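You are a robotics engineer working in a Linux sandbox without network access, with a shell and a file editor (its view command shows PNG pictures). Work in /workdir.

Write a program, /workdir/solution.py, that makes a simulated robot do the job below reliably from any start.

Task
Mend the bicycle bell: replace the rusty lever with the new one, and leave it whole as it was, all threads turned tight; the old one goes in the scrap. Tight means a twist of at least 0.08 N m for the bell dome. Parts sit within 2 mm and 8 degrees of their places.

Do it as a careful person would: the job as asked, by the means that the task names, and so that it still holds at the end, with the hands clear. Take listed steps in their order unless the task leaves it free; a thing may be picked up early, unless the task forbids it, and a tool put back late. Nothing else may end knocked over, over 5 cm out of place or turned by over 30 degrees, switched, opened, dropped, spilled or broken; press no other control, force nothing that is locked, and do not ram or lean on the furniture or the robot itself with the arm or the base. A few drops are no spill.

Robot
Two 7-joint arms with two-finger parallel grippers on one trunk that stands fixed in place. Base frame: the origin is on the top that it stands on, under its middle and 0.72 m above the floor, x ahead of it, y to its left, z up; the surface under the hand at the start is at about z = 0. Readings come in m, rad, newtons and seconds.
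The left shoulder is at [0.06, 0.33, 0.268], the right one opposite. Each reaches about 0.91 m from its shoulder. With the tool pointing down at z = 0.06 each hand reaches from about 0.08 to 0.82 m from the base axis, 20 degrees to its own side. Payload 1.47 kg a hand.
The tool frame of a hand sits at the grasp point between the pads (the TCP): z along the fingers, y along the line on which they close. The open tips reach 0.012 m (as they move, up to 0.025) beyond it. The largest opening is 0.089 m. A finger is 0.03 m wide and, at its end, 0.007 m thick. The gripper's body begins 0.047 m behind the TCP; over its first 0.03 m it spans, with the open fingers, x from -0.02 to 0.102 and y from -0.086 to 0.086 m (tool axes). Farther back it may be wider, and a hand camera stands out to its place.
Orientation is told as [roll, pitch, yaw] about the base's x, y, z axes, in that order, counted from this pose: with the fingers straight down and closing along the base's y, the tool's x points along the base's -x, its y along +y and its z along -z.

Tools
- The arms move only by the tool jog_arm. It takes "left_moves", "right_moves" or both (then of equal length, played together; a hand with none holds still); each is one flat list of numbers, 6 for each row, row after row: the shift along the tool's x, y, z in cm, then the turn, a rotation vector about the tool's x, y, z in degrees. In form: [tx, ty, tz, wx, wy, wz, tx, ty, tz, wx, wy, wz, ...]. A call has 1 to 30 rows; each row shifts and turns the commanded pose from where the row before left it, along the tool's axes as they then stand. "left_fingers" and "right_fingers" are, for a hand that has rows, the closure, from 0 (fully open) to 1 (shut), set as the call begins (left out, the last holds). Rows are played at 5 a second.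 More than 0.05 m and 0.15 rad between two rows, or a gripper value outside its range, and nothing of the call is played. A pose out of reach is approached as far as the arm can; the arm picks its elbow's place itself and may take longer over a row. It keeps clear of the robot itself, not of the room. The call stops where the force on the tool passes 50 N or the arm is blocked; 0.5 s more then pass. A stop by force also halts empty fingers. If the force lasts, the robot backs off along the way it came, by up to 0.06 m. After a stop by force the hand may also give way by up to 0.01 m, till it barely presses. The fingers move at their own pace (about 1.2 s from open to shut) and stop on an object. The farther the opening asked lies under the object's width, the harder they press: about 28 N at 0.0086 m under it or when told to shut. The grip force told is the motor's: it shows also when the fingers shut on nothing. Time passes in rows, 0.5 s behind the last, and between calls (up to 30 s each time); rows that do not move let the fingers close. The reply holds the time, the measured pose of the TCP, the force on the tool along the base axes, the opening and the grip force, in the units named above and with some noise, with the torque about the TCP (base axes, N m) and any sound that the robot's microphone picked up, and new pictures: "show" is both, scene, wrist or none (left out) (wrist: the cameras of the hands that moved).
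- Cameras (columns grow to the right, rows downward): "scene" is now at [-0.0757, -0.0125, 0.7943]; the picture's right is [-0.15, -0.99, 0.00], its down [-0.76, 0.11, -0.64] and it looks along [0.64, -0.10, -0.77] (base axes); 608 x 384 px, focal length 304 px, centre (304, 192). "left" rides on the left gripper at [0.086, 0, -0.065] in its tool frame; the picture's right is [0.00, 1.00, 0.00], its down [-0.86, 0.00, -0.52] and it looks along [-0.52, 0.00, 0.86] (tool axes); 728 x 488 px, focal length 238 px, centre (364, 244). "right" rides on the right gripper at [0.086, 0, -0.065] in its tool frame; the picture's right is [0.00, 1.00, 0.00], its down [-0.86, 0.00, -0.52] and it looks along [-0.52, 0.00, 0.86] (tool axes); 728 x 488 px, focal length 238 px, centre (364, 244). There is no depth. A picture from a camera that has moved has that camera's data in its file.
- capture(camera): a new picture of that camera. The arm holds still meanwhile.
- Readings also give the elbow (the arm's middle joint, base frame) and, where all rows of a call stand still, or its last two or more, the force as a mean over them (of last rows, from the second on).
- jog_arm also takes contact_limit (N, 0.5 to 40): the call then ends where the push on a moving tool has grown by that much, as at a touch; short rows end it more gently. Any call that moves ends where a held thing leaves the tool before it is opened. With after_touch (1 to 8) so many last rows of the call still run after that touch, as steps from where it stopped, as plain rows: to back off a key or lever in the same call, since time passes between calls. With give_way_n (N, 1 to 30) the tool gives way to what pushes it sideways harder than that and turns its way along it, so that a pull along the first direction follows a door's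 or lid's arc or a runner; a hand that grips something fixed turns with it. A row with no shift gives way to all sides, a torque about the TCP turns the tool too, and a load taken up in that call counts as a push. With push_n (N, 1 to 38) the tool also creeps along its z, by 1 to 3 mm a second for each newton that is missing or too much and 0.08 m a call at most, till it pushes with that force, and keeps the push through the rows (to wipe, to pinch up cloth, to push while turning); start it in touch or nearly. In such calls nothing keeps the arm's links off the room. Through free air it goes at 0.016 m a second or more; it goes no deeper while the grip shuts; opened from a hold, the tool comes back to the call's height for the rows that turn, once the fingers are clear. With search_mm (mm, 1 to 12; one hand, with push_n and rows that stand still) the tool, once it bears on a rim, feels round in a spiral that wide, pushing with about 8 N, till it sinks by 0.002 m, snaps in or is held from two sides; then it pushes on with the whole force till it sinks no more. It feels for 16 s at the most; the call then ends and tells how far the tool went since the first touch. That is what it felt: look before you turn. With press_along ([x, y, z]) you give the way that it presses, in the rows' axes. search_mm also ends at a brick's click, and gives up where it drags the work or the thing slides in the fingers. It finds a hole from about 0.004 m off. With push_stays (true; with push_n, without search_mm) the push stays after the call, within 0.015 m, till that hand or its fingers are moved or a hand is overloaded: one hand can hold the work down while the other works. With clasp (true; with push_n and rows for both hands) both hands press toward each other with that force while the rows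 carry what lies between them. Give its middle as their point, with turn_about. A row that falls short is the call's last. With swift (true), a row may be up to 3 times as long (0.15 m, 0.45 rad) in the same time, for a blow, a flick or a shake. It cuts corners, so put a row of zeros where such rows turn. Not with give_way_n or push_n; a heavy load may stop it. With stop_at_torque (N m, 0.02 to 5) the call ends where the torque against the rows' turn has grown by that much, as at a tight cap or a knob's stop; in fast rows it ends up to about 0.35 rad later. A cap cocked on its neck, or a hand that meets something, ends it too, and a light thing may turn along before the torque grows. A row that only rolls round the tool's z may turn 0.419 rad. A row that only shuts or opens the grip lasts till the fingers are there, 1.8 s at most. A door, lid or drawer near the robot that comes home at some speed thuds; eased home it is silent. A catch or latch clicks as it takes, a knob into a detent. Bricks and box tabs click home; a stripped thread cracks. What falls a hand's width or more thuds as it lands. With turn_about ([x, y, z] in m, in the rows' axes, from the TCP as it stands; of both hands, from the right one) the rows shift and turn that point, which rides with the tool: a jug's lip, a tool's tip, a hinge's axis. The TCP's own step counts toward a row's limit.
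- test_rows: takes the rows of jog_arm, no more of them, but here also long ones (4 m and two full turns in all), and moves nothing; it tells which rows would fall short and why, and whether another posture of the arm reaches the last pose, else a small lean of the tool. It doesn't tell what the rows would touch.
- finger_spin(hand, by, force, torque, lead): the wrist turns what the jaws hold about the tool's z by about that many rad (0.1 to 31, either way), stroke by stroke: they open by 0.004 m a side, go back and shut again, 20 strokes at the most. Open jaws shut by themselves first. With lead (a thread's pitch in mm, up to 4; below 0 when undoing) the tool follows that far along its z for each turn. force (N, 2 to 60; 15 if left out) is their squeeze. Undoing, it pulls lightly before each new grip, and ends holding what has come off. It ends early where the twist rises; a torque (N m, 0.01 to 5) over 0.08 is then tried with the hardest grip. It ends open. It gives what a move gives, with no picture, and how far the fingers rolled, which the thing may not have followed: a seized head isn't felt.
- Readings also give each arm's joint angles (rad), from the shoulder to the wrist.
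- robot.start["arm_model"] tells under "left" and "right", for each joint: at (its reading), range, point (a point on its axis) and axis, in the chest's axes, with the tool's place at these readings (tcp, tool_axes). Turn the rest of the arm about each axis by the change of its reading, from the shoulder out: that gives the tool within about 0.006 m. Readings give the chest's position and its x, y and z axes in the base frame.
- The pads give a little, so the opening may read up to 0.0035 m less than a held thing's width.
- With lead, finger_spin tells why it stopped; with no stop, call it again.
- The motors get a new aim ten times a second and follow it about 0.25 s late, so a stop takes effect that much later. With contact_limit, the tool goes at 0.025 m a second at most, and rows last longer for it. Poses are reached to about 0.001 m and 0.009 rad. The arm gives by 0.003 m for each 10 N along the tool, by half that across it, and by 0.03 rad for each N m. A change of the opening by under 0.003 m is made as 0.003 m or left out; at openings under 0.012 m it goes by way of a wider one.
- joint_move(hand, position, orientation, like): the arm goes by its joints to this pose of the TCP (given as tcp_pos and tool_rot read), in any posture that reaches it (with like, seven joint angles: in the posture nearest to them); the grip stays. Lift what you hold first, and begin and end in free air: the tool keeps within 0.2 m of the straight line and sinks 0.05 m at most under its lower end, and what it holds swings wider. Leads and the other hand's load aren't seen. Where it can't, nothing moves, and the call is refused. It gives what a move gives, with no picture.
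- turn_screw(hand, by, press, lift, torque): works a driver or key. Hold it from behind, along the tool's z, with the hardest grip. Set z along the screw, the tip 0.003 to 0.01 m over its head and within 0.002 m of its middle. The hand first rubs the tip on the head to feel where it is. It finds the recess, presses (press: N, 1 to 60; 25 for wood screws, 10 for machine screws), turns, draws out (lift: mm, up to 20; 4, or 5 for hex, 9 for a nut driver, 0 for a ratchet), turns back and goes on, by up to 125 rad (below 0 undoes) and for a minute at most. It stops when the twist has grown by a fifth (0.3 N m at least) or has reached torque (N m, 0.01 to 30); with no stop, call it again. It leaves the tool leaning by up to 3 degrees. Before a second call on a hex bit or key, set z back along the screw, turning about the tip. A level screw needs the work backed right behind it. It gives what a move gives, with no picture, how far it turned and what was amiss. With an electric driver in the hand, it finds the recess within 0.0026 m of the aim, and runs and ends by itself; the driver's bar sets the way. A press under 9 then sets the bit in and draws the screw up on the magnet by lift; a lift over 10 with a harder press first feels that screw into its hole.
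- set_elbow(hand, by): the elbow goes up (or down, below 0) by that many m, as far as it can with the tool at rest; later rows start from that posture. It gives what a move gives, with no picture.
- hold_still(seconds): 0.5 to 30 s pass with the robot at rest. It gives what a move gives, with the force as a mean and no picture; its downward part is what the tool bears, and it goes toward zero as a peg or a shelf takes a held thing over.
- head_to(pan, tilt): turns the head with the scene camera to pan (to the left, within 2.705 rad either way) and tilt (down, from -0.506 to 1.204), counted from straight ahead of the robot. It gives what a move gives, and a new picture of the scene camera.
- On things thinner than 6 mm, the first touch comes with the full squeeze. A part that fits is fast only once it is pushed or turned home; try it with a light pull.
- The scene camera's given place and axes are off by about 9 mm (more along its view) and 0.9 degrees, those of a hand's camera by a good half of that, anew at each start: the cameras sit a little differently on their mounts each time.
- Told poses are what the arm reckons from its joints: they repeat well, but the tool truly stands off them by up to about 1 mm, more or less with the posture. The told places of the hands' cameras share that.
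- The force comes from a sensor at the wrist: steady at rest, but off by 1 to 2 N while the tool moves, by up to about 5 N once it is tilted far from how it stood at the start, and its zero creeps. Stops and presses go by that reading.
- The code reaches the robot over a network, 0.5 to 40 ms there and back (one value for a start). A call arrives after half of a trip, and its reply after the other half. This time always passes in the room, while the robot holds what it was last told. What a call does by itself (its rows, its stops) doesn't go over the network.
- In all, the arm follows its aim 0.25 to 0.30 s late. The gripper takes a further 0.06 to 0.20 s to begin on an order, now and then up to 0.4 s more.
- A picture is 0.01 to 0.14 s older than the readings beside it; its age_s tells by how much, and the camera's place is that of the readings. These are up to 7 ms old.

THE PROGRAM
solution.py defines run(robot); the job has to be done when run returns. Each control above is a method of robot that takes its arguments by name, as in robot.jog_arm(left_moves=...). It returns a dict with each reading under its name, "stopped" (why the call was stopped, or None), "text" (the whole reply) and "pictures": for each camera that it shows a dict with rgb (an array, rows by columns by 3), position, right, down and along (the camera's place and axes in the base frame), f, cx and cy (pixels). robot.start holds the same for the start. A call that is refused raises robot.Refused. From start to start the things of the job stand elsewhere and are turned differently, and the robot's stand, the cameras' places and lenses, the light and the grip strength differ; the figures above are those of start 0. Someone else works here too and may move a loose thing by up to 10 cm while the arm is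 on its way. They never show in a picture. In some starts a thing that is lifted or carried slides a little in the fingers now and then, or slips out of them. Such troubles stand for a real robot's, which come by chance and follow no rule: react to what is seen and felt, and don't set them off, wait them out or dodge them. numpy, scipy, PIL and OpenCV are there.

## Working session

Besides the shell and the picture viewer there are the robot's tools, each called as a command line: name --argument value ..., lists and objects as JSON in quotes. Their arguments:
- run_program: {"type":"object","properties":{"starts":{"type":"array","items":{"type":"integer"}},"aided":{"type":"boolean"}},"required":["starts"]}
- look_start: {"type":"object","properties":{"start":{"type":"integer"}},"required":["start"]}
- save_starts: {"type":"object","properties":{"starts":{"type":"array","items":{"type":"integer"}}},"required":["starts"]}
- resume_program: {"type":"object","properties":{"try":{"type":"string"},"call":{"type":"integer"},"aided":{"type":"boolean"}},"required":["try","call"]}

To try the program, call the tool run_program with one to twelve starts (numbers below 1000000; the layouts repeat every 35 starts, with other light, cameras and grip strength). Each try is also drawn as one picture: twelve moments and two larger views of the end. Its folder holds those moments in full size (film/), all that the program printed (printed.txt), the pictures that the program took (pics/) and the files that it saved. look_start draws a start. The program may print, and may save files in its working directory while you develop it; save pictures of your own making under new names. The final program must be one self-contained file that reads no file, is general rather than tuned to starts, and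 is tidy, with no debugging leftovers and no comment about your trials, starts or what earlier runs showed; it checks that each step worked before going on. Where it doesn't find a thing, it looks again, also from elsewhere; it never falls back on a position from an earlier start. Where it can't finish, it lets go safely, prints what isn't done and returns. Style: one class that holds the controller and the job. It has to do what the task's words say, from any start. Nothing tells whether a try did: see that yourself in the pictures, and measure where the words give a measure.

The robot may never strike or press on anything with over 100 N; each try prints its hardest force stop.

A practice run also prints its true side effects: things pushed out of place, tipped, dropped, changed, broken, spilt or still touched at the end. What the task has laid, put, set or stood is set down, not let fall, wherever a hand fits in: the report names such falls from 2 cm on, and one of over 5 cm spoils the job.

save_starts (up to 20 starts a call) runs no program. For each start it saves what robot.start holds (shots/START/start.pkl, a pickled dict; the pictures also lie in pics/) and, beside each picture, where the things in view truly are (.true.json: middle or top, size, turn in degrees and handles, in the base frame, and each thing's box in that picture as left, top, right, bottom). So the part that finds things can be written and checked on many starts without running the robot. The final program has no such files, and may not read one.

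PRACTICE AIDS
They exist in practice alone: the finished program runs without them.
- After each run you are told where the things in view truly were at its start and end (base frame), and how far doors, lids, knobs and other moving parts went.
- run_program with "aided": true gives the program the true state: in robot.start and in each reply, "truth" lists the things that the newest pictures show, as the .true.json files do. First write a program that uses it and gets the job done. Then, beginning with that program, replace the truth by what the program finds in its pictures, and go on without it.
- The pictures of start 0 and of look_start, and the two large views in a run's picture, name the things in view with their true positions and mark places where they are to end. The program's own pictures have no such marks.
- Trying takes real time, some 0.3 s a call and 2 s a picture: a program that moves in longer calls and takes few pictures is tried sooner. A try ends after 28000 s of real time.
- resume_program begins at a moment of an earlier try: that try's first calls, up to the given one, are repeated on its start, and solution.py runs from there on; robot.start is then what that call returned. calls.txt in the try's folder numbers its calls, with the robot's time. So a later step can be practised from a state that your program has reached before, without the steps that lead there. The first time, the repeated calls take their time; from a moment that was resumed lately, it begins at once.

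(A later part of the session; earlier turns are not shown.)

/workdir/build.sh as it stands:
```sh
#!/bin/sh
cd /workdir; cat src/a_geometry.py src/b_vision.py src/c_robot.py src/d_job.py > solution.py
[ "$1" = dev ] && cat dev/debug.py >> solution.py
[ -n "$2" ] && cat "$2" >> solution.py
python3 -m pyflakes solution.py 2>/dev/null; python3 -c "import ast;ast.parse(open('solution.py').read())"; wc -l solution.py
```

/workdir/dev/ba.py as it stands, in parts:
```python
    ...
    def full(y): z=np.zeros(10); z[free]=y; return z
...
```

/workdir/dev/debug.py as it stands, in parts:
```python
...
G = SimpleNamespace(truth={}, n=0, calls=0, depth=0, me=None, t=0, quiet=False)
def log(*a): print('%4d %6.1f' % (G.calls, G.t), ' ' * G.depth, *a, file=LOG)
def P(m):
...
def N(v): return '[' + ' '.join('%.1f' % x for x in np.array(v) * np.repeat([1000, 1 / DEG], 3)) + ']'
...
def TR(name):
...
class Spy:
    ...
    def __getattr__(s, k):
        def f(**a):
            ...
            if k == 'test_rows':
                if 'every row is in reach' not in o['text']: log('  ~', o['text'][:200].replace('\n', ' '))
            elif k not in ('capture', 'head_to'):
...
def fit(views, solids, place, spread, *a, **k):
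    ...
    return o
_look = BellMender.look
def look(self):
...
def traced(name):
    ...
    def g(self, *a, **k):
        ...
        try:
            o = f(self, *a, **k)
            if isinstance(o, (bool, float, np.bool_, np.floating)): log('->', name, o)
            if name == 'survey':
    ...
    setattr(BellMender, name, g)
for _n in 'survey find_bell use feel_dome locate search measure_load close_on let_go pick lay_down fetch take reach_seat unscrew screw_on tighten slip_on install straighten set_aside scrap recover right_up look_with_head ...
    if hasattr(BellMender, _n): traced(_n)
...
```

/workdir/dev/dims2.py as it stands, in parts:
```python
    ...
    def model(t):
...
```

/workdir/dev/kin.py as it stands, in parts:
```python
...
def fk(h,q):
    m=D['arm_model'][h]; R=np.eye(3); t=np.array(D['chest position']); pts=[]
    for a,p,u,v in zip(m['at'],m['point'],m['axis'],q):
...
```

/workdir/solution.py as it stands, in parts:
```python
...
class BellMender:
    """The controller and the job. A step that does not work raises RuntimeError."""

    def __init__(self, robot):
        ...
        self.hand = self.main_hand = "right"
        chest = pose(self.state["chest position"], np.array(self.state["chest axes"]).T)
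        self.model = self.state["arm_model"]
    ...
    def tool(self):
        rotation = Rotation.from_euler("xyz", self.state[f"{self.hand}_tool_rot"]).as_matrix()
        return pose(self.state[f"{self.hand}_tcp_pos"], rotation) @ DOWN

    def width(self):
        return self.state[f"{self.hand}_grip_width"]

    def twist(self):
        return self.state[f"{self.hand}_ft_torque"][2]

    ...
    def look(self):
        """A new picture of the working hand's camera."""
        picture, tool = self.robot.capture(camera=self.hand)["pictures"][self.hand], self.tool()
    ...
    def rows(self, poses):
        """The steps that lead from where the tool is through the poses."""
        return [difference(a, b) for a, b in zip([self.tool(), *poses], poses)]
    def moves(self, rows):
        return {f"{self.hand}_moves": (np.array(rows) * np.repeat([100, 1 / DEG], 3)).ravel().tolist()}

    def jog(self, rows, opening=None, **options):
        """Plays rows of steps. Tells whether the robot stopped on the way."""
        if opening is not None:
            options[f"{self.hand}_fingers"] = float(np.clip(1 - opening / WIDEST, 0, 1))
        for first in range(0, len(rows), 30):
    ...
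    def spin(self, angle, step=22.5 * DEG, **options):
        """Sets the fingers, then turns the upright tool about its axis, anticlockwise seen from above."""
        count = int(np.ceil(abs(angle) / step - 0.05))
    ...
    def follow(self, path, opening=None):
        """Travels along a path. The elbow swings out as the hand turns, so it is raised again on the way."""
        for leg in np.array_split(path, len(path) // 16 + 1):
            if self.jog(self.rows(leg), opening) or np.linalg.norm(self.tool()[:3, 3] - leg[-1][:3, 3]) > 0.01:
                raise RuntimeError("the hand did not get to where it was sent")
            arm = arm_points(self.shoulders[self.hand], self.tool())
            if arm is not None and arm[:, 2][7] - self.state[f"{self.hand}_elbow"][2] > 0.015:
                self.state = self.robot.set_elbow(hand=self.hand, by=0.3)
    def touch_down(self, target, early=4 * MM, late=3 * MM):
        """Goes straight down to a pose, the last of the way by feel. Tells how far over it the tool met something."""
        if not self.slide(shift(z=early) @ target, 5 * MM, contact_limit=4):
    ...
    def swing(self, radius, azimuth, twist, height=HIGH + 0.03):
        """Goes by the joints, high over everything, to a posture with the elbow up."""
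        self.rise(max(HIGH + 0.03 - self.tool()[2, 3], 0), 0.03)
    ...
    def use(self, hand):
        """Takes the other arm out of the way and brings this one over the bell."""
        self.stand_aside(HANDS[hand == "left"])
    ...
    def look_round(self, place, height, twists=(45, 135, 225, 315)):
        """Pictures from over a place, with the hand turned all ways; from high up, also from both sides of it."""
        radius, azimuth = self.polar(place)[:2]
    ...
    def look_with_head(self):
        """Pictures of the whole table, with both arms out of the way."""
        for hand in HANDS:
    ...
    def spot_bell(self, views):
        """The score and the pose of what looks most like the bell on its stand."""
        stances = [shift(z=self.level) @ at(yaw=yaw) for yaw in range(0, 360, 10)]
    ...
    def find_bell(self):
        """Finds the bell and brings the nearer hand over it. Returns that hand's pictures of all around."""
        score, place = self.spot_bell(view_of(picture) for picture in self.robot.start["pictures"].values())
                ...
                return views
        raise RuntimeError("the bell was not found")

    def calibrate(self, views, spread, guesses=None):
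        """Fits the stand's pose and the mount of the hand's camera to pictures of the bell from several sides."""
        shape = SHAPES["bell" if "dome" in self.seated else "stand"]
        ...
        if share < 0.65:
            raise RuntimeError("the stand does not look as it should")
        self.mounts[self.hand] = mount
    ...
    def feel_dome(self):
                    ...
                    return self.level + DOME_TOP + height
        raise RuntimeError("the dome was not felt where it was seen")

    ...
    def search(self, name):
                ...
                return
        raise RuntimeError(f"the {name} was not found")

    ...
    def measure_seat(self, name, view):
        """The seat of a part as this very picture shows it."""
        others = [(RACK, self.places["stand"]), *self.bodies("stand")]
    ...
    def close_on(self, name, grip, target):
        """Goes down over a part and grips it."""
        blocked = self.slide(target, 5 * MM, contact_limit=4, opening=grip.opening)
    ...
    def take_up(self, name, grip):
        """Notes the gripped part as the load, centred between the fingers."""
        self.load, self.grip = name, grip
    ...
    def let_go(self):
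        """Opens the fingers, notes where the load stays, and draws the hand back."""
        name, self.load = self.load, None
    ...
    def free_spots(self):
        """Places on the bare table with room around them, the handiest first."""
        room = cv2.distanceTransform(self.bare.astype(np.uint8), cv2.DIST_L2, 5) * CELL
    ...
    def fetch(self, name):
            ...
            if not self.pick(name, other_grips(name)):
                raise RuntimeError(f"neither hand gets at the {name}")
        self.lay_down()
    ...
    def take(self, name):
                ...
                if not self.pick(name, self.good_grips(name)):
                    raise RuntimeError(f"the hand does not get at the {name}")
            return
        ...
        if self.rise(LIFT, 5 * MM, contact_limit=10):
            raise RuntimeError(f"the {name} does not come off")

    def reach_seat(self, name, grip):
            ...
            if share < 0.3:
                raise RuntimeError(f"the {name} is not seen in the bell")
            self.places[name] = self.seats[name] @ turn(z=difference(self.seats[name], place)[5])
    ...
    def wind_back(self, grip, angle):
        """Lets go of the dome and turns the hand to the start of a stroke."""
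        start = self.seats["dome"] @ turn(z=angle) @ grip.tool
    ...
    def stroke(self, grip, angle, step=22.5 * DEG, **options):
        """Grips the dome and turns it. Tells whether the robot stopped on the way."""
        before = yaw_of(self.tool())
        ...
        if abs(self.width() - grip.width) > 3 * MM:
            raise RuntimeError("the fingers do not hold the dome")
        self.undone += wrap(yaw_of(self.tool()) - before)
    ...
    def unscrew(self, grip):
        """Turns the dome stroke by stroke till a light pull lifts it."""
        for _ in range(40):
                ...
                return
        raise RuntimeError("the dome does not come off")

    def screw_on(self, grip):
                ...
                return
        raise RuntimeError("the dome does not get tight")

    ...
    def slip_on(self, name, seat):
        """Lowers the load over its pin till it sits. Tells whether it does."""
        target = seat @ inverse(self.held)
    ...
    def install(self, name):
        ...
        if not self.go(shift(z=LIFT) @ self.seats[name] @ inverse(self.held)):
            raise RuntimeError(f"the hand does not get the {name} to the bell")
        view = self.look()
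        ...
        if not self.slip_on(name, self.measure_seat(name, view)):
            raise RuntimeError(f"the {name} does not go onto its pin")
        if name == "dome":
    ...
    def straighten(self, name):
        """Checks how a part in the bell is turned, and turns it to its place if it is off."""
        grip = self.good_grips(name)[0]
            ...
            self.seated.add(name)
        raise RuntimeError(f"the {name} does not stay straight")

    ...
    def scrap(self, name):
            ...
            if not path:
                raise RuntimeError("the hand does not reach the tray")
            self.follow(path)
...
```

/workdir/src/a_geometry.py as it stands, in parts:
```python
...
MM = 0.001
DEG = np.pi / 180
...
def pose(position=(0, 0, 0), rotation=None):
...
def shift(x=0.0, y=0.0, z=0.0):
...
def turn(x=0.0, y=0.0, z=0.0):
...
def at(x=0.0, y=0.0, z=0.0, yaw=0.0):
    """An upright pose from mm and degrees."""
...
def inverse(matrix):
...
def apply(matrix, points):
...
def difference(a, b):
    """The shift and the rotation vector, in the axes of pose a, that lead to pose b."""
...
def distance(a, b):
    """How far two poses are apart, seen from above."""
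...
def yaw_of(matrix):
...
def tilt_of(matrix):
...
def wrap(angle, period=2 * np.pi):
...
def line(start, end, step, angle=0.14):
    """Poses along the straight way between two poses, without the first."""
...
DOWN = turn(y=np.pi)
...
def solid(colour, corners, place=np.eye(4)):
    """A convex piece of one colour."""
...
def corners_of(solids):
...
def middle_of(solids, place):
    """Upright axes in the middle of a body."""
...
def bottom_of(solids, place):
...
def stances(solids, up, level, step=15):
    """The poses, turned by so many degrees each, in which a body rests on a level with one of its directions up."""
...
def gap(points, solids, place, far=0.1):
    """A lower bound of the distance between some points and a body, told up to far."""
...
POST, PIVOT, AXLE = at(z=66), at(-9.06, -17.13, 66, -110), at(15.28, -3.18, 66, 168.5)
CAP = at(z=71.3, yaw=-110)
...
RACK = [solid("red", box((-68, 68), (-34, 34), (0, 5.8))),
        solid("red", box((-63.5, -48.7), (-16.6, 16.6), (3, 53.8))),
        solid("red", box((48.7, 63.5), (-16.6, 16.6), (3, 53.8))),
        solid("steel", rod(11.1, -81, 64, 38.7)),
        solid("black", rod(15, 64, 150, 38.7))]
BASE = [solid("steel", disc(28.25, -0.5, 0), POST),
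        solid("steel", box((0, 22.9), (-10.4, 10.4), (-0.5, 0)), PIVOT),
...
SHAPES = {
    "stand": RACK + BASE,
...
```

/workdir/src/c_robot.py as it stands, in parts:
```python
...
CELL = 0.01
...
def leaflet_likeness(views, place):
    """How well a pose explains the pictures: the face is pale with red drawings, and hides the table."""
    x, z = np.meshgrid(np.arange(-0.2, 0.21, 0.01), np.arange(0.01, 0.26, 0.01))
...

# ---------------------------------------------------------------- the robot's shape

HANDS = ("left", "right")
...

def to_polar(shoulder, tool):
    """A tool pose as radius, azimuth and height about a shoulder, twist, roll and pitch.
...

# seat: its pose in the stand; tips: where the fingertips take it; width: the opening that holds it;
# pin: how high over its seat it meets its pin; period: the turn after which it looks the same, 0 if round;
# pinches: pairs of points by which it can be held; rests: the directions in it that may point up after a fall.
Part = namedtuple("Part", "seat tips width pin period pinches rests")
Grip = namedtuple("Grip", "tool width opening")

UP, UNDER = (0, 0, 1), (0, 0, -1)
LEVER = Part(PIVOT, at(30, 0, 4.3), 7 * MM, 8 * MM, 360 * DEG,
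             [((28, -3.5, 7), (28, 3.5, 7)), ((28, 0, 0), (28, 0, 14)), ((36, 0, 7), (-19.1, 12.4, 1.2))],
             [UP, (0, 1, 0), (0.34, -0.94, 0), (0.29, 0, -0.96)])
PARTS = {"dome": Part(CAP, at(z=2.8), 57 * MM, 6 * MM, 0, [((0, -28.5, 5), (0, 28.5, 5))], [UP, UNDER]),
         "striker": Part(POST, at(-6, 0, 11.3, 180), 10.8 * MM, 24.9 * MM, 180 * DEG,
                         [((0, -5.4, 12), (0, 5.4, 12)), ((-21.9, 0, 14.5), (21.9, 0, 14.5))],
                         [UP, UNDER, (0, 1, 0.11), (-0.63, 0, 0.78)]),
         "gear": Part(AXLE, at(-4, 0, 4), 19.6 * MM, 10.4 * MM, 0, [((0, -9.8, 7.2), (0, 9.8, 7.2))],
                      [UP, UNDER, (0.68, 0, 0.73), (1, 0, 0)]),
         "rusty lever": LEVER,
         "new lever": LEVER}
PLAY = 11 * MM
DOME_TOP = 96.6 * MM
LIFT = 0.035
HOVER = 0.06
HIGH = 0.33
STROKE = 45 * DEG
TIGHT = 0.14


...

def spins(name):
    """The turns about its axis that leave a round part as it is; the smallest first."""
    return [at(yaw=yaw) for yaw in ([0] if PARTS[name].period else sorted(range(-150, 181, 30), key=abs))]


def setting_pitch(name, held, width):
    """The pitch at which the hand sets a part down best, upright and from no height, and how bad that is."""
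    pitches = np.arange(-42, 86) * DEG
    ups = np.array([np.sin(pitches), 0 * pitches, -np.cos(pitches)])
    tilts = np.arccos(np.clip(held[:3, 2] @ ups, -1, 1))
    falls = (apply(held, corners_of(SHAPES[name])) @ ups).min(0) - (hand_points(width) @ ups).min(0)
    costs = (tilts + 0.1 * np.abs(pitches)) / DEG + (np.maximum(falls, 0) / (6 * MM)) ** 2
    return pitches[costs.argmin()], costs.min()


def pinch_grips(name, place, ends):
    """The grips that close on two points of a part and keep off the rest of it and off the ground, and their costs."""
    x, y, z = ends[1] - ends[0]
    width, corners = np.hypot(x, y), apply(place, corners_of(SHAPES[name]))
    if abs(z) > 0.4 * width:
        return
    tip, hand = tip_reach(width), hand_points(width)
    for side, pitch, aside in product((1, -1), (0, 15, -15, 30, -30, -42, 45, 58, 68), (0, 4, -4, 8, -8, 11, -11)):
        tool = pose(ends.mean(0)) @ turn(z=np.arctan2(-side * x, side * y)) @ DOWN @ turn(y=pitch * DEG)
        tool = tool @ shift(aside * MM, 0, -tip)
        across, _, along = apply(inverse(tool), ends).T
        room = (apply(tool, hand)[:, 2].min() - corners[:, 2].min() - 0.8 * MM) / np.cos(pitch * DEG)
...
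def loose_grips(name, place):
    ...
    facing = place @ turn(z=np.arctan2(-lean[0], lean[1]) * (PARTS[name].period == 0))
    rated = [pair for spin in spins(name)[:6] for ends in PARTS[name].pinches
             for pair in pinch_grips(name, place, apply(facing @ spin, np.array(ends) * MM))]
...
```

View /workdir/view/a.png

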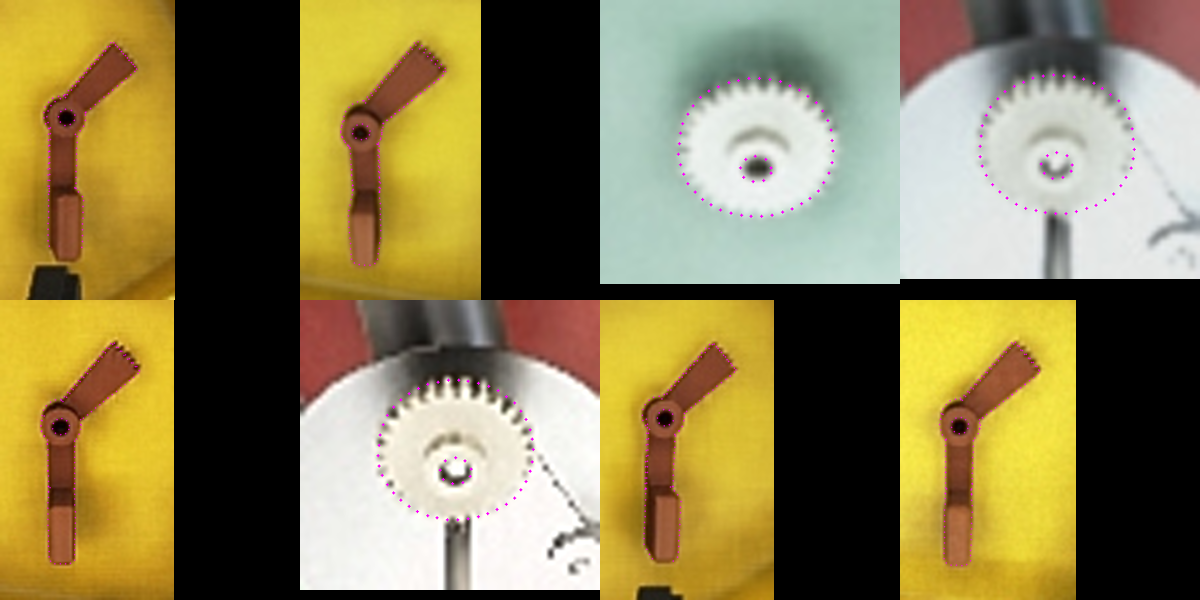

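```bash
cd /workdir && cp src/d_job.py dev/d_job_old.py && python3 - <<'E'
import re
p='src/c_robot.py'; s=open(p).read()
s=s.replace('''# ---------------------------------------------------------------- the robot's shape
''','''def table_top(bare, points):
    """The largest patch of bare table, and the lines that bound it together with some other points."""
    labels = cv2.connectedComponents(cv2.morphologyEx(bare.astype(np.uint8), cv2.MORPH_OPEN, np.ones((3, 3))))[1]
    patch = labels == np.bincount(labels[labels > 0]).argmax()
    return patch, ConvexHull(np.vstack([CELLS[patch], points])).equations


def is_littered(view, spot, bodies):
    """Whether a picture shows something on the table round a spot, other than the bodies."""
    grid = np.array([(x, y, 0) for x, y in product(range(-44, 45, 2), repeat=2) if np.hypot(x, y) < 45])
    points = apply(spot, grid * MM)
    pixels = project(view, points)
    hidden = cv2.dilate(paint(view, [*bodies, *view.covers], (0, 0), view.size), np.ones((9, 9)))
    seen = inside(view, pixels)
    column, row = pixels[seen].round().astype(int).T
    return np.sum((hidden[row, column] == 0) & ~shows(view, "table", points[seen])) > 30


# ---------------------------------------------------------------- the robot's shape
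''')
a=s.index('# seat: its pose in the stand'); b=s.index('PLAY = 11')
s=s[:a]+'''# seat: its pose in the stand; tips: where the fingertips take it; width: the opening that holds it;
# pin: how high over its seat it meets its pin; period: the turn after which it looks the same, 0 if round;
# pinches: pairs of points by which it can be held.
Part = namedtuple("Part", "seat tips width pin period pinches")
Grip = namedtuple("Grip", "tool width opening")

LEVER = Part(PIVOT, at(30, 0, 4.3), 7 * MM, 8 * MM, 360 * DEG,
             [((28, -3.5, 7), (28, 3.5, 7)), ((28, 0, 0), (28, 0, 14)), ((36, 0, 7), (-19.1, 12.4, 1.2))])
PARTS = {"dome": Part(CAP, at(z=2.8), 57 * MM, 6 * MM, 0, [((0, -28.5, 5), (0, 28.5, 5))]),
         "striker": Part(POST, at(-6, 0, 11.3, 180), 10.8 * MM, 24.9 * MM, 180 * DEG,
                         [((0, -5.4, 12), (0, 5.4, 12)), ((-21.9, 0, 14.5), (21.9, 0, 14.5))]),
         "gear": Part(AXLE, at(-4, 0, 4), 19.6 * MM, 10.4 * MM, 0, [((0, -9.8, 7.2), (0, 9.8, 7.2))]),
         "rusty lever": LEVER,
         "new lever": LEVER}

# The directions in a thing that may point up when it lies at rest.
UP, UNDER = (0, 0, 1), (0, 0, -1)
LEVER_RESTS = [UP, (0, 1, 0), (0.34, -0.94, 0), (0.29, 0, -0.96)]
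RESTS = {"dome": [UP, UNDER],
         "striker": [UP, UNDER, (0, 1, 0.11), (-0.63, 0, 0.78)],
         "gear": [UP, UNDER, (0.68, 0, 0.73), (1, 0, 0)],
         "rusty lever": LEVER_RESTS,
         "new lever": LEVER_RESTS,
         "tray": [UP]}

'''+s[b:]
s=s.replace('''PLAY = 11 * MM
DOME_TOP = 96.6 * MM
''','''PLAY = 11 * MM
SQUEEZE = 10 * MM
DOME_TOP = 96.6 * MM
TRAY_FLOOR = 4 * MM
''').replace("TIGHT = 0.14\n","TIGHT = 0.115\nATTEMPTS = 10\n")
a=s.index('def spins(name)'); b=s.index('def setting_pitch')
s=s[:a]+'''def spins(name):
    """The turns about its axis that leave a part as it is; the smallest first."""
    step = round(PARTS[name].period / DEG) or 30
    return [at(yaw=yaw) for yaw in sorted(range(0, 360, step), key=lambda yaw: abs(wrap(yaw, 360)))]


def turned_like(name, place, other):
    """Of the poses in which a part looks the same, the one that is turned most like another pose."""
    angle, period = difference(place, other)[5], PARTS[name].period
    return place @ turn(z=angle - (wrap(angle, period) if period else 0))


def gear_way_round(views, place):
    """The gear's pose with its ends told apart: the brightness ripples round its pinion, but not round its hub."""
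    angles, votes = np.linspace(0, 2 * np.pi, 72, endpoint=False), 0
    for view in views:
        sight = apply(inverse(place), view.camera[:3, 3])
        ring = np.stack([3.9 * np.cos(angles), 3.9 * np.sin(angles), np.full(72, 12.1 * (sight[2] > 0))], 1)
        pixels = project(view, apply(place, ring * MM))[None].astype(np.float32)
        ripple = np.abs(np.fft.rfft(cv2.remap(view.rgb, pixels, None, cv2.INTER_CUBIC)[0].mean(1)))[9:11].max() / 36
        if abs(sight[2]) > 0.5 * np.linalg.norm(sight):
            votes += np.tanh(np.log(ripple / 5 + 1e-6)) * np.sign(sight[2])
    return place @ at(z=12.1) @ DOWN if votes > 0 else place


'''+s[b:]
s=s.replace("rated = [pair for spin in spins(name)[:6] for ends in PARTS[name].pinches","rated = [pair for spin in spins(name) if spin[0, 0] > -0.1 for ends in PARTS[name].pinches")
open(p,'w').write(s)
E
cat > src/d_job.py <<'E'


# ---------------------------------------------------------------- the robot at work

class BellMender:
    """The controller and the job. A step that does not work raises RuntimeError."""

    def __init__(self, robot):
        self.robot = robot
        self.state = robot.start
        self.hand = self.main_hand = "right"
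        chest = pose(self.state["chest position"], np.array(self.state["chest axes"]).T)
        self.model = self.state["arm_model"]
        self.shoulders = {hand: apply(chest, self.model[hand]["point"][1]) for hand in HANDS}
        self.mounts = {}                            # the pose of each hand's camera in its tool
        self.places = {}                            # the poses of the things that lie about or sit in the bell
        self.lost = {}                              # the last poses of the things that have to be looked for
        self.seats = {}                             # where the parts belong
        self.seated = set()                         # the parts that are on their pins
        self.load = self.held = self.grip = None    # the part in the hand, its pose in the tool, and the grip
        self.misses = []                            # tool poses at which a grip failed
        self.bare = np.zeros(CELLS.shape[:2], bool)
        self.table_edges = np.zeros((1, 3))
        self.level = 0.0

    # ------------------------------------------------------------ readings

    def tool(self):
        rotation = Rotation.from_euler("xyz", self.state[f"{self.hand}_tool_rot"]).as_matrix()
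        return pose(self.state[f"{self.hand}_tcp_pos"], rotation) @ DOWN

    def width(self):
        return self.state[f"{self.hand}_grip_width"]

    def torque(self):
        return self.state[f"{self.hand}_ft_torque"][2]

    def polar(self, tool):
        return to_polar(self.shoulders[self.hand], tool)

    def look(self):
        """A new picture of the working hand's camera."""
        picture, tool = self.robot.capture(camera=self.hand)["pictures"][self.hand], self.tool()
        fingers = [solid("black", corners) for corners in finger_corners(self.width(), slack=1.0)]
        mount = self.mounts.setdefault(self.hand, inverse(tool) @ camera_of(picture))
        return view_of(picture, tool, mount, [(fingers, tool)])

    def bodies(self, without=None):
        return [(SHAPES[name], place) for name, place in self.places.items() if name not in (without, "leaflet")]

    def carried(self):
        return SHAPES[self.load], self.tool() @ self.held

    def note(self, reply):
        """Takes over the readings after a move, and notices if the load is gone."""
        self.state = reply
        if self.load and ("left the tool" in (reply["stopped"] or "")
                          or self.width() < max(self.grip.width - SQUEEZE, 0) + 2 * MM):
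            name, self.load = self.load, None
            self.lost[name] = self.tool() @ self.held
            raise RuntimeError(f"the {name} slipped out of the fingers")

    # ------------------------------------------------------------ moving

    def rows(self, poses):
        """The steps that lead from where the tool is through the poses."""
        return [difference(a, b) for a, b in zip([self.tool(), *poses], poses)]

    def moves(self, rows):
        return {f"{self.hand}_moves": (np.array(rows) * np.repeat([100, 1 / DEG], 3)).ravel().tolist()}

    def jog(self, rows, opening=None, **options):
        """Plays rows of steps. Tells whether the robot stopped on the way."""
        if opening is not None:
            options[f"{self.hand}_fingers"] = float(np.clip(1 - opening / WIDEST, 0, 1))
        for first in range(0, len(rows), 30):
            self.note(self.robot.jog_arm(**self.moves(rows[first:first + 30]), **options))
            if self.state["stopped"]:
                return True
        return False

    def stay(self, rows=1, **options):
        return self.jog(np.zeros((rows, 6)), **options)

    def slide(self, target, step=0.02, **options):
        return self.jog(self.rows(line(self.tool(), target, step)), **options)

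    def rise(self, height, step=0.02, **options):
        return self.slide(shift(z=height) @ self.tool(), step, **options)

    def spin(self, angle, step=22.5 * DEG, **options):
        """Sets the fingers, then turns the upright tool about its axis, anticlockwise seen from above."""
        count = int(np.ceil(abs(angle) / step - 0.05))
        return self.jog([np.zeros(6)] + [np.eye(6)[5] * -angle / max(count, 1)] * count, **options)

    def touch_down(self, target, early, late):
        """Goes straight down to a pose, the last of the way by feel. Tells how far over it the tool met something."""
        if not self.slide(shift(z=early) @ target, 5 * MM, contact_limit=4):
            self.slide(shift(z=-late) @ target, 1 * MM, contact_limit=2)
        return self.tool()[2, 3] - target[2, 3]

    def follow(self, path, opening):
        """Travels along a path. The elbow swings out as the hand turns, so it is raised again on the way."""
        for leg in np.array_split(path, len(path) // 16 + 1):
            if self.jog(self.rows(leg), opening) or np.linalg.norm(self.tool()[:3, 3] - leg[-1][:3, 3]) > 0.01:
                raise RuntimeError("the hand did not get to where it was sent")
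            arm = arm_points(self.shoulders[self.hand], self.tool())
            if arm is not None and arm[7, 2] - self.state[f"{self.hand}_elbow"][2] > 0.015:
                self.note(self.robot.set_elbow(hand=self.hand, by=0.3))

    def clear(self, poses, opening, margin=4 * MM, guard=GUARD, without=None):
        """Whether the arm reaches all the poses while it, the hand and its load keep off the table and the things.

        A leaning hand has to stay over the table, since what stands beside that is not known.
        """
        shoulder, hand = self.shoulders[self.hand], hand_points(opening)
        arms = [arm_points(shoulder, tool) for tool in poses]
        if any(arm is None for arm in arms) or any(wrist_stretched(shoulder, tool) for tool in poses):
            return False
        if self.load:
            hand = np.concatenate([hand, apply(self.held, corners_of(SHAPES[self.load]))])
        points, arms = np.concatenate([apply(tool, hand) for tool in poses]), np.concatenate(arms)
        if points[:, 2].min() < self.level or arms[:, 2].min() < self.level + 0.05:
            return False
        if any(tilt_of(tool @ DOWN) > 20 * DEG for tool in poses):
            low = np.concatenate([points[points[:, 2] < 0.2], arms[arms[:, 2] < 0.2]])
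            if (low[:, :2] @ self.table_edges[:, :2].T + self.table_edges[:, 2] > 0).any():
                return False
        for name, place in self.places.items():
            solids, room = SHAPES[name] + guard * (name == "stand"), 25 * MM if name == "leaflet" else margin
            if name != without and (gap(points, solids, place, room) < room or gap(arms, solids, place, 0.07) < 0.07):
                return False
        return True

    def route(self, target, opening, onward):
        """A free way to a pose (up, round the shoulder, and down) that the arm can go on from, or None."""
        start, end = self.polar(self.tool()), self.polar(target)
        lowest = max(start[2], end[2])
        for height in [lowest, *np.arange(lowest + 0.03, HIGH + 0.05, 0.04)]:
            first, last = (np.r_[place[:2], height, place[3:]] for place in (start, end))
            change = np.abs(last - first)
            shifts = np.hypot(change[0], change[1] * max(start[0], end[0])) / 0.03
            turns = (abs(last[1] + last[3] - first[1] - first[3]) + np.hypot(*change[4:])) / 0.12
            across = [from_polar(self.shoulders[self.hand], *place)
                      for place in np.linspace(first, last, int(max(shifts, turns)) + 2)]
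            onto = across[1:] + line(across[-1], target, 0.03)
            if self.clear(onto, opening):
                path = line(self.tool(), across[0], 0.03) + onto
                probe = path[::len(path) // 24 + 1] + [target, *onward]
                verdict = self.robot.test_rows(**self.moves(self.rows(probe)))["text"]
                return path if "every row is in reach" in verdict else None
        return None

    def go(self, target, opening=None, height=0.0, without=None):
        """Travels to a height over a pose, if there is a way there and on down. Tells whether it went.

        The thing named by without does not count as in the way down.
        """
        width, over = self.width() if opening is None else opening, shift(z=height) @ target
        down = line(over, shift(z=1.5 * MM) @ target, 0.01) if height else []
        if not (15 * DEG < self.polar(over)[3] < 345 * DEG and self.clear([over], width)
                and (not down or self.clear(down, width, 2 * MM, [], without))):
            return False
        path = self.route(over, width, down[-1:])
        if path:
            self.follow(path, opening)
        return bool(path)

    def swing(self, radius, azimuth, twist, height=HIGH + 0.03):
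        """Goes by the joints, high over everything, to a posture with the elbow up."""
        self.rise(max(HIGH + 0.03 - self.tool()[2, 3], 0), 0.03)
        target = from_polar(self.shoulders[self.hand], radius, azimuth, height, twist)
        sign = np.sign(self.model[self.hand]["axis"][0][2])
        self.note(self.robot.joint_move(
            hand=self.hand, position=target[:3, 3].tolist(), orientation=[0.0, 0.0, float(wrap(azimuth + twist))],
            like=[float(sign * azimuth), -0.4, 0.0, 1.9, 0.0, 1.5, float(sign * (np.pi - twist))]))

    def stand_aside(self, hand):
        self.hand = hand
        self.swing(0.26, np.sign(self.shoulders[hand][1]) * 65 * DEG, np.pi, 0.45)

    def use(self, hand):
        """Takes the other arm out of the way and brings this one over the bell."""
        self.stand_aside(HANDS[hand == "left"])
        self.hand = hand
        radius, azimuth = self.polar(self.places["stand"])[:2]
        self.swing(np.clip(radius, 0.25, 0.52), azimuth, 45 * DEG)

    # ------------------------------------------------------------ finding the bell

    def look_round(self, place, height):
        """Pictures from over a place, with the hand turned all ways; from high up, also from both sides of it."""
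        radius, azimuth = self.polar(place)[:2]
        radius, views = np.clip(radius, 0.22, 0.67 if height < HIGH else 0.52), []
        for twist in (45, 135, 225, 315)[::1 if self.polar(self.tool())[3] < np.pi else -1]:
            aside = 0.06 / radius * np.sign(180 - twist) * (height >= HIGH)
            target = from_polar(self.shoulders[self.hand], radius, azimuth + aside, self.level + height, twist * DEG)
            if self.go(target, WIDEST) or (height < HIGH and self.go(shift(z=0.06) @ target, WIDEST)):
                views.append(self.look())
        return views

    def look_with_head(self):
        """Pictures of the whole table, with both arms out of the way."""
        for hand in HANDS:
            self.stand_aside(hand)
        return [view_of(self.robot.head_to(pan=pan, tilt=0.95)["pictures"]["scene"]) for pan in (0.0, -0.8, 0.8)]

    def spot_bell(self, views):
        """The score and the pose of what looks most like the bell on its stand."""
        poses = stances(SHAPES["bell"], UP, self.level, 10)
        found = [pair for view in views for pair in sightings(view, SHAPES["bell"], poses, [], np.zeros(2), 1.0)]
        return max(found, key=lambda pair: pair[0], default=(0.0, None))

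    def find_bell(self):
        """Finds the bell and brings the nearer hand over it. Returns that hand's pictures of all around."""
        score, place = self.spot_bell(view_of(picture) for picture in self.robot.start["pictures"].values())
        for _ in range(3):
            if score < 0.3:
                score, place = self.spot_bell(self.look_with_head())
            if place is None:
                continue
            self.places["stand"] = place
            self.main_hand = min(HANDS, key=lambda hand: distance(pose(self.shoulders[hand]), place))
            self.use(self.main_hand)
            views = self.look_round(place, HIGH)
            score, place = self.spot_bell(views)
            if score < 0.45:
                score = 0.0
            elif distance(place, self.places["stand"]) < 0.06:
                self.places["stand"] = place
                return views
        raise RuntimeError("the bell was not found")

    def calibrate(self, views, spread, guesses=None):
        """Fits the stand's pose and the mount of the hand's camera to pictures of the bell from several sides."""
        shape = SHAPES["bell" if "dome" in self.seated else "stand"]
        others = [(SHAPES[name], self.places[name]) for name in self.seated - {"dome"}]
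        if guesses:
            guesses = [fit([view], shape, guess, (10, 10, 5, 1, 1, 6), others, (10, 6, 3, 2))[0]
                       for view, guess in zip(views, guesses)]
        place, share, mount = fit(views, shape, self.places["stand"], spread, others, (10, 6, 3, 2, 2),
                                  mount=self.mounts.get(self.hand), guesses=guesses)
        if share < 0.6:
            raise RuntimeError("the stand does not look as it should")
        self.mounts[self.hand] = mount
        return place

    def set_stand(self, place):
        self.places["stand"], self.level = place, place[2, 3]
        self.seats = {name: place @ part.seat for name, part in PARTS.items()}
        self.places.update({name: self.seats[name] for name in self.seated})

    def feel_dome(self):
        """How much higher than expected the dome's top is, by a touch of the shut fingers."""
        top = self.seats["dome"] @ shift(z=DOME_TOP - CAP[2, 3] + tip_reach(0))
        for spin in spins("dome"):
            target = top @ spin @ DOWN
            if self.go(shift(z=0.02) @ target, 0.0):
                self.stay(2)
                height = self.touch_down(target, 6 * MM, 6 * MM)
                touched = self.state["stopped"]
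                self.rise(0.02)
                if touched and abs(height) < 6 * MM:
                    return height
                break
        raise RuntimeError("the dome was not felt where it was seen")

    def survey(self, *names):
        """Measures the bell, and finds the free table, the leaflet and the named things."""
        self.places, self.lost, self.seated, self.level = {}, {}, set(PARTS) - {"new lever"}, 0.0
        views = self.find_bell()
        self.set_stand(self.places["stand"])
        guesses = [self.spot_bell([view]) for view in views]
        guesses = [place if score > 0.4 else self.places["stand"] for score, place in guesses]
        self.set_stand(self.calibrate(views, (10, 10, 1, 0, 0, 6), guesses))
        cells = np.dstack([CELLS, np.full(CELLS.shape[:2], self.level)])
        bare = np.any([shows(view, "table", cells) for view in views], 0)
        self.bare, self.table_edges = table_top(bare, [shoulder[:2] for shoulder in self.shoulders.values()])
        leaflet = find_leaflet(views, bare, self.places["stand"])
        if leaflet is not None:
            self.places["leaflet"] = leaflet
        views += self.look_round(self.places["stand"], 0.145)
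        self.set_stand(self.calibrate(views, (3, 3, 1, 0, 0, 2)))
        self.set_stand(shift(z=self.feel_dome()) @ self.places["stand"])
        self.set_stand(self.calibrate(views, (3, 3, 0, 0, 0, 2)))
        for name in names:
            self.locate(name, views)

    # ------------------------------------------------------------ finding loose things

    def clues(self, name, views, rests, step):
        """What looks like a thing lying on the table: (score, pose, picture), the likeliest first."""
        solids, others, near = SHAPES[name], self.bodies(name), self.places["stand"][:2, 3]
        found = [(score, place, view) for view, up in product(views, rests)
                 for score, place in sightings(view, solids, stances(solids, up, self.level, step), others, near, 0.7)]
        return sorted(found, key=lambda clue: -clue[0])

    def locate(self, name, views):
        """Notes where the pictures show a thing standing upright; if they do not, it counts as lost."""
        fits = [fit([view], SHAPES[name], place, (6, 6, 0, 0, 0, 10), self.bodies(name))
                for score, place, view in self.clues(name, views, [UP], 10)[:3] if score > 0.3]
        place, share, _ = max(fits, key=lambda result: result[1], default=(None, 0.0, None))
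        if share > 0.5:
            self.places[name] = place
        else:
            self.lost[name] = self.places["stand"]

    def lose(self, name):
        """Notes that a thing has to be looked for."""
        if name in self.places:
            self.lost[name] = self.places.pop(name)
        self.seated.discard(name)

    def confirm(self, name):
        """Checks by a picture that a thing is where it is thought to be, and measures it there. If not, it is lost."""
        last = self.places[name]
        flat_disc = name in PARTS and not PARTS[name].period and abs(last[2, 2]) > 0.97
        spread = (*((0.4, 0.4, 1.5) if name in self.seated else (6, 6, 0)), 0, 0, 0 if flat_disc else 10)
        place, share, _ = fit([self.look()], SHAPES[name], last, spread, self.bodies(name), axes=pose(last[:3, 3]))
        moved = np.linalg.norm(place[:3, 3] - last[:3, 3])
        if not (share > 0.3 and moved < 2 * MM or share > 0.6 and name not in self.seated):
            self.lose(name)
            return False
        self.places[name] = pose(last[:3, 3], place[:3, :3]) if name in self.seated else place
        return True

    def inspect(self, name, near):
        """Looks closely at a place from all sides. If a lost thing lies there, notes how, and tells so."""
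        ledges = [("tray", 0.08, TRAY_FLOOR), ("stand", 0.09, 5.8 * MM), ("stand", 0.05, POST[2, 3])]
        heights = [0.0] + [height for thing, radius, height in ledges
                           if thing in self.places and distance(self.places[thing], near) < radius]
        views, seat = self.look_round(near, heights[-1] + 0.08), self.seats.get(name)
        guesses = [seat] if seat is not None and distance(seat, near) < 0.06 else []
        score, place = recognise(views, SHAPES[name], RESTS[name], self.level + np.array(heights), self.bodies(),
                                 near[:2, 3], guesses)
        if place is None:
            return False
        on_pin = bool(guesses) and distance(place, seat) < 2.5 * MM and tilt_of(place) < 8 * DEG
        on_pin = on_pin and -2 * MM < place[2, 3] - seat[2, 3] < PARTS[name].pin
        if score < (0.4 if on_pin else 0.55):
            return False
        if on_pin:
            raised = place[2, 3] - seat[2, 3]
            place = shift(z=raised * (raised > 2 * MM)) @ seat @ turn(z=difference(seat, place)[5])
            self.seated.add(name)
        elif name == "gear":
            place = gear_way_round(views, place)
        last = self.lost.pop(name)
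        self.places[name] = turned_like(name, place, seat if on_pin else last) if name in PARTS else place
        return True

    def suspects(self, name):
        """Places at which a lost thing may lie, as seen from over its last place and then from all round the bell."""
        stand, last = self.places["stand"], self.lost[name]
        if distance(last, stand) < 0.03 and last[2, 3] > self.level + 0.05:
            yield stand
        stations = [(stand, HIGH)] + [(stand @ at(yaw=yaw) @ shift(0.2), HIGH) for yaw in (270, 180, 90, 0)]
        for place, height in [(last, 0.19), *stations]:
            for score, guess, _ in self.clues(name, self.look_round(place, height), RESTS[name], 30)[:12]:
                if score > 0.45:
                    yield middle_of(SHAPES[name], guess)
            yield from (last, stand)

    def search(self, name):
        tried = []
        for place in self.suspects(name):
            if all(distance(place, other) > 0.03 for other in tried):
                if self.inspect(name, place):
                    return
                tried.append(place)
        raise RuntimeError(f"the {name} was not found")

    def find_lost(self):
        for name in list(self.lost):
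            self.search(name)

    def stands(self, name):
        """Whether a part is known to stand upright on the table."""
        place = self.places.get(name)
        return place is not None and tilt_of(place) < 8 * DEG and place[2, 3] < self.level + 3 * MM

    def in_tray(self, name):
        middle = inverse(self.places["tray"]) @ middle_of(SHAPES[name], self.places[name])
        return np.abs(middle[:2, 3]).max() < 50 * MM and middle[2, 3] < 24 * MM

    # ------------------------------------------------------------ what the hand holds

    def has_slid(self, view):
        """Whether a picture shows the load turned or shifted between the fingers. If so, notes how it sits now."""
        solids, last = self.carried()
        pinch = self.tool() @ shift(z=tip_reach(self.grip.width) - 4 * MM)
        fits = [fit([view], solids, pinch @ turn(y=pitch * DEG) @ inverse(pinch) @ last, (1, 1, 1, 1, 8, 1),
                    self.bodies(), axes=pinch) for pitch in (0, -7, 7)]
        place, share, _ = max(fits, key=lambda result: result[1])
        change = difference(pinch, place @ inverse(last) @ pinch)
        limit = (9 if self.load == "gear" else 3.5) * DEG
        if share < 0.45 or (abs(change[4]) < limit and abs(change[2]) < 2 * MM):
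            return False
        self.held = inverse(self.tool()) @ place
        return True

    def measure_load(self, view):
        """Finds exactly how the load sits in the fingers."""
        if self.has_slid(view):
            raise RuntimeError(f"the {self.load} has slid in the fingers")
        solids, last = self.carried()
        spread = (3, 1, 0.3, 0.5, 4 if self.load == "striker" else 1, 1)
        fits = [fit([view], solids, last @ at(x), spread, self.bodies()) for x in (0, -3, 3)]
        place, share, _ = max(fits, key=lambda result: result[1])
        if share > 0.4:
            self.held = inverse(self.tool()) @ place

    def measure_seat(self, name, view):
        """The seat of a part as this very picture shows it."""
        others = [(RACK, self.places["stand"]), *self.bodies("stand"), self.carried()]
        place, share, _ = fit([view], BASE, self.places["stand"], (0.3, 0.3, 0, 0, 0, 0.1), others, (3, 2, 2))
        return place @ PARTS[name].seat if share > 0.5 else self.seats[name]

    # ------------------------------------------------------------ taking

    def good_grips(self, name):
        """The grips with which the main hand can work at a part's seat."""
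        shoulder, spare = self.shoulders[self.main_hand], 20 * DEG + STROKE * (name == "dome")
        targets = [(grip, self.seats[name] @ grip.tool) for grip in fitting_grips(name)]
        grips = [grip for grip, target in targets if arm_points(shoulder, target) is not None
                 and spare < to_polar(shoulder, target)[3] < 2 * np.pi - spare]
        if not grips:
            raise RuntimeError(f"the seat of the {name} is out of reach")
        return grips

    def has_missed(self, target):
        ways = [difference(target, miss) for miss in self.misses]
        return any(np.linalg.norm(way[:3]) < 3 * MM and np.linalg.norm(way[3:]) < 10 * DEG for way in ways)

    def close_on(self, name, grip):
        """Goes down over a part and grips it."""
        target = self.places[name] @ grip.tool
        self.slide(shift(z=0.03) @ target, opening=grip.opening)
        if not self.slide(target, 5 * MM, contact_limit=4) or self.tool()[2, 3] < target[2, 3] + 1.5 * MM:
            self.stay(opening=max(grip.width - SQUEEZE, 0))
            if abs(self.width() - grip.width) < 3 * MM:
                return
        self.misses.append(target)
        raise RuntimeError(f"the fingers did not get hold of the {name}")

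    def take_up(self, name, grip):
        """Notes the gripped part as the load, centred between the fingers."""
        self.load, self.grip = name, grip
        self.held = inverse(self.tool()) @ self.places.pop(name)
        self.held[1, 3] = inverse(grip.tool)[1, 3]
        self.seated.discard(name)

    def pick(self, name, grips, turns=(np.eye(4),)):
        """Picks a loose part up with the first grip that gets at it, turned by one of the turns. Tells if one does."""
        for spin, grip in product(turns, grips):
            target = self.places[name] @ spin @ grip.tool
            if not self.has_missed(target) and self.go(target, grip.opening, HOVER, name):
                self.places[name] = self.places[name] @ spin
                if not self.confirm(name):
                    raise RuntimeError(f"the {name} is not where it was")
                self.close_on(name, grip)
                self.take_up(name, grip)
                self.rise(LIFT)
                return True
        return False

    def reach_seat(self, name):
        """Brings the open fingers over a part in the bell and measures how that is turned. Returns the grip."""
        for grip in sorted(self.good_grips(name), key=lambda grip: self.has_missed(self.places[name] @ grip.tool)):
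            if self.go(shift(z=HOVER) @ self.places[name] @ grip.tool, grip.opening):
                if not self.confirm(name):
                    raise RuntimeError(f"the {name} is not seen in the bell")
                return grip
        raise RuntimeError(f"the hand does not get at the {name}")

    def lift_out(self, name):
        grip = self.reach_seat(name)
        self.close_on(name, grip)
        if name == "dome":
            self.unscrew(grip)
        self.take_up(name, grip)
        if self.rise(LIFT, 5 * MM, contact_limit=10):
            raise RuntimeError(f"the {name} does not come off")

    def fetch(self, name):
        """Moves a part that lies awkwardly to a handy spot, and as far upright as one grip allows."""
        grips = loose_grips(name, self.places[name])
        if not self.pick(name, grips):
            self.use(HANDS[self.main_hand == "left"])
            self.calibrate(self.look_round(self.places["stand"], HIGH), (0.5, 0.5, 0.5, 0, 0, 0))
            if not self.pick(name, grips):
                raise RuntimeError(f"neither hand gets at the {name}")
        self.lay_down()
        if self.hand != self.main_hand:
            self.use(self.main_hand)

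    def take(self, name):
        """Gets a part into the main hand, with a grip that fits it into the bell."""
        for _ in range(8):
            self.find_lost()
            if name in self.seated:
                self.lift_out(name)
                return
            if tilt_of(self.places[name]) < 8 * DEG and self.pick(name, self.good_grips(name), spins(name)):
                return
            self.fetch(name)
        raise RuntimeError(f"the {name} cannot be stood upright")

    # ------------------------------------------------------------ putting down

    def let_go(self, place):
        """Opens the fingers, notes where the load stays, and draws the hand back."""
        name, self.load = self.load, None
        self.places[name] = place
        self.stay(opening=self.grip.opening)
        self.rise(0.01, 5 * MM)
        self.rise(HOVER - 0.01)

    def leave_on(self, level):
        """Lets go of the load where it touches a level, and looks whether it stands there."""
        name, place = self.load, self.tool() @ self.held
        if tilt_of(place) < 30 * DEG:
            self.let_go(shift(*place[:2, 3], level) @ turn(z=yaw_of(place)))
            self.confirm(name)
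        else:
            self.let_go(place)
            self.lose(name)

    def resting(self, spot, twist, *lean):
        """The tool pose with this twist and lean that rests the load on a spot."""
        tool, solids = from_polar(self.shoulders[self.hand], *self.polar(spot)[:2], 0, twist, *lean), SHAPES[self.load]
        lowest = min(bottom_of(solids, tool @ self.held), apply(tool, hand_points(self.grip.width))[:, 2].min())
        return pose(spot[:3, 3] - [*middle_of(solids, tool @ self.held)[:2, 3], lowest]) @ tool

    def twists(self):
        """Twists of the hand all round, the nearest first."""
        now = self.polar(self.tool())[3]
        return sorted((now + np.arange(8) * 45 * DEG) % (2 * np.pi), key=lambda twist: abs(twist - now))

    def free_spots(self):
        """Places on the bare table with room around them, the handiest first."""
        room = cv2.distanceTransform(self.bare.astype(np.uint8), cv2.DIST_L2, 5) * CELL
        spots = CELLS[::2, ::2][room[::2, ::2] > 0.06]
        for name, place in self.places.items():
            spots = spots[np.linalg.norm(spots - place[:2, 3], axis=1) > (0.14 if name == "tray" else 0.085)]
        cost = np.linalg.norm(spots - self.places["stand"][:2, 3], axis=1)
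        for hand in {self.hand, self.main_hand}:
            radius = np.linalg.norm(spots - self.shoulders[hand][:2], axis=1)
            cost += 3 * np.abs(radius - np.clip(radius, 0.28, 0.62))
        return [shift(*spot, self.level) for spot in spots[np.argsort(cost)]]

    def reach_spot(self):
        """Brings the load over a free spot, as upright as may be and handy for the next grip. Returns spot and pose.

        The hand leans far only across the arm's plane, where the wrist has the most room.
        """
        best, good = setting_pitch(self.load, self.held, self.grip.width)[0], self.good_grips(self.load)[0].tool
        for pitch, spot in product((best, 0.8 * best, 0.5 * best, 0.0), self.free_spots()[:240:3]):
            across = abs(pitch) > 20 * DEG or tilt_of(DOWN @ turn(y=pitch) @ self.held) > 20 * DEG
            for twist in sorted([90 * DEG, 270 * DEG], key=lambda twist: abs(twist - self.twists()[0])) if across else self.twists():
                target = self.resting(spot, twist, 0, pitch)
                place = target @ self.held
                handy = 40 * DEG < to_polar(self.shoulders[self.main_hand], place @ good)[3] < 320 * DEG
                if (handy or tilt_of(place) > 20 * DEG) and self.go(target, None, LIFT):
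                    return spot, target
        raise RuntimeError(f"there is no free spot for the {self.load}")

    def lay_down(self):
        """Sets the load down on the table."""
        for attempt in range(8):
            spot, target = self.reach_spot()
            view = self.look()
            if attempt < 4 and self.has_slid(view):
                continue
            if attempt > 3 or not is_littered(view, spot, [self.carried()]):
                if self.touch_down(target, 5 * MM, 6 * MM) < 5 * MM:
                    self.leave_on(self.level)
                    return
                self.rise(LIFT)
            self.bare[np.linalg.norm(CELLS - spot[:2, 3], axis=-1) < 0.02] = False
        raise RuntimeError(f"the {self.load} was not set down")

    # ------------------------------------------------------------ the thread

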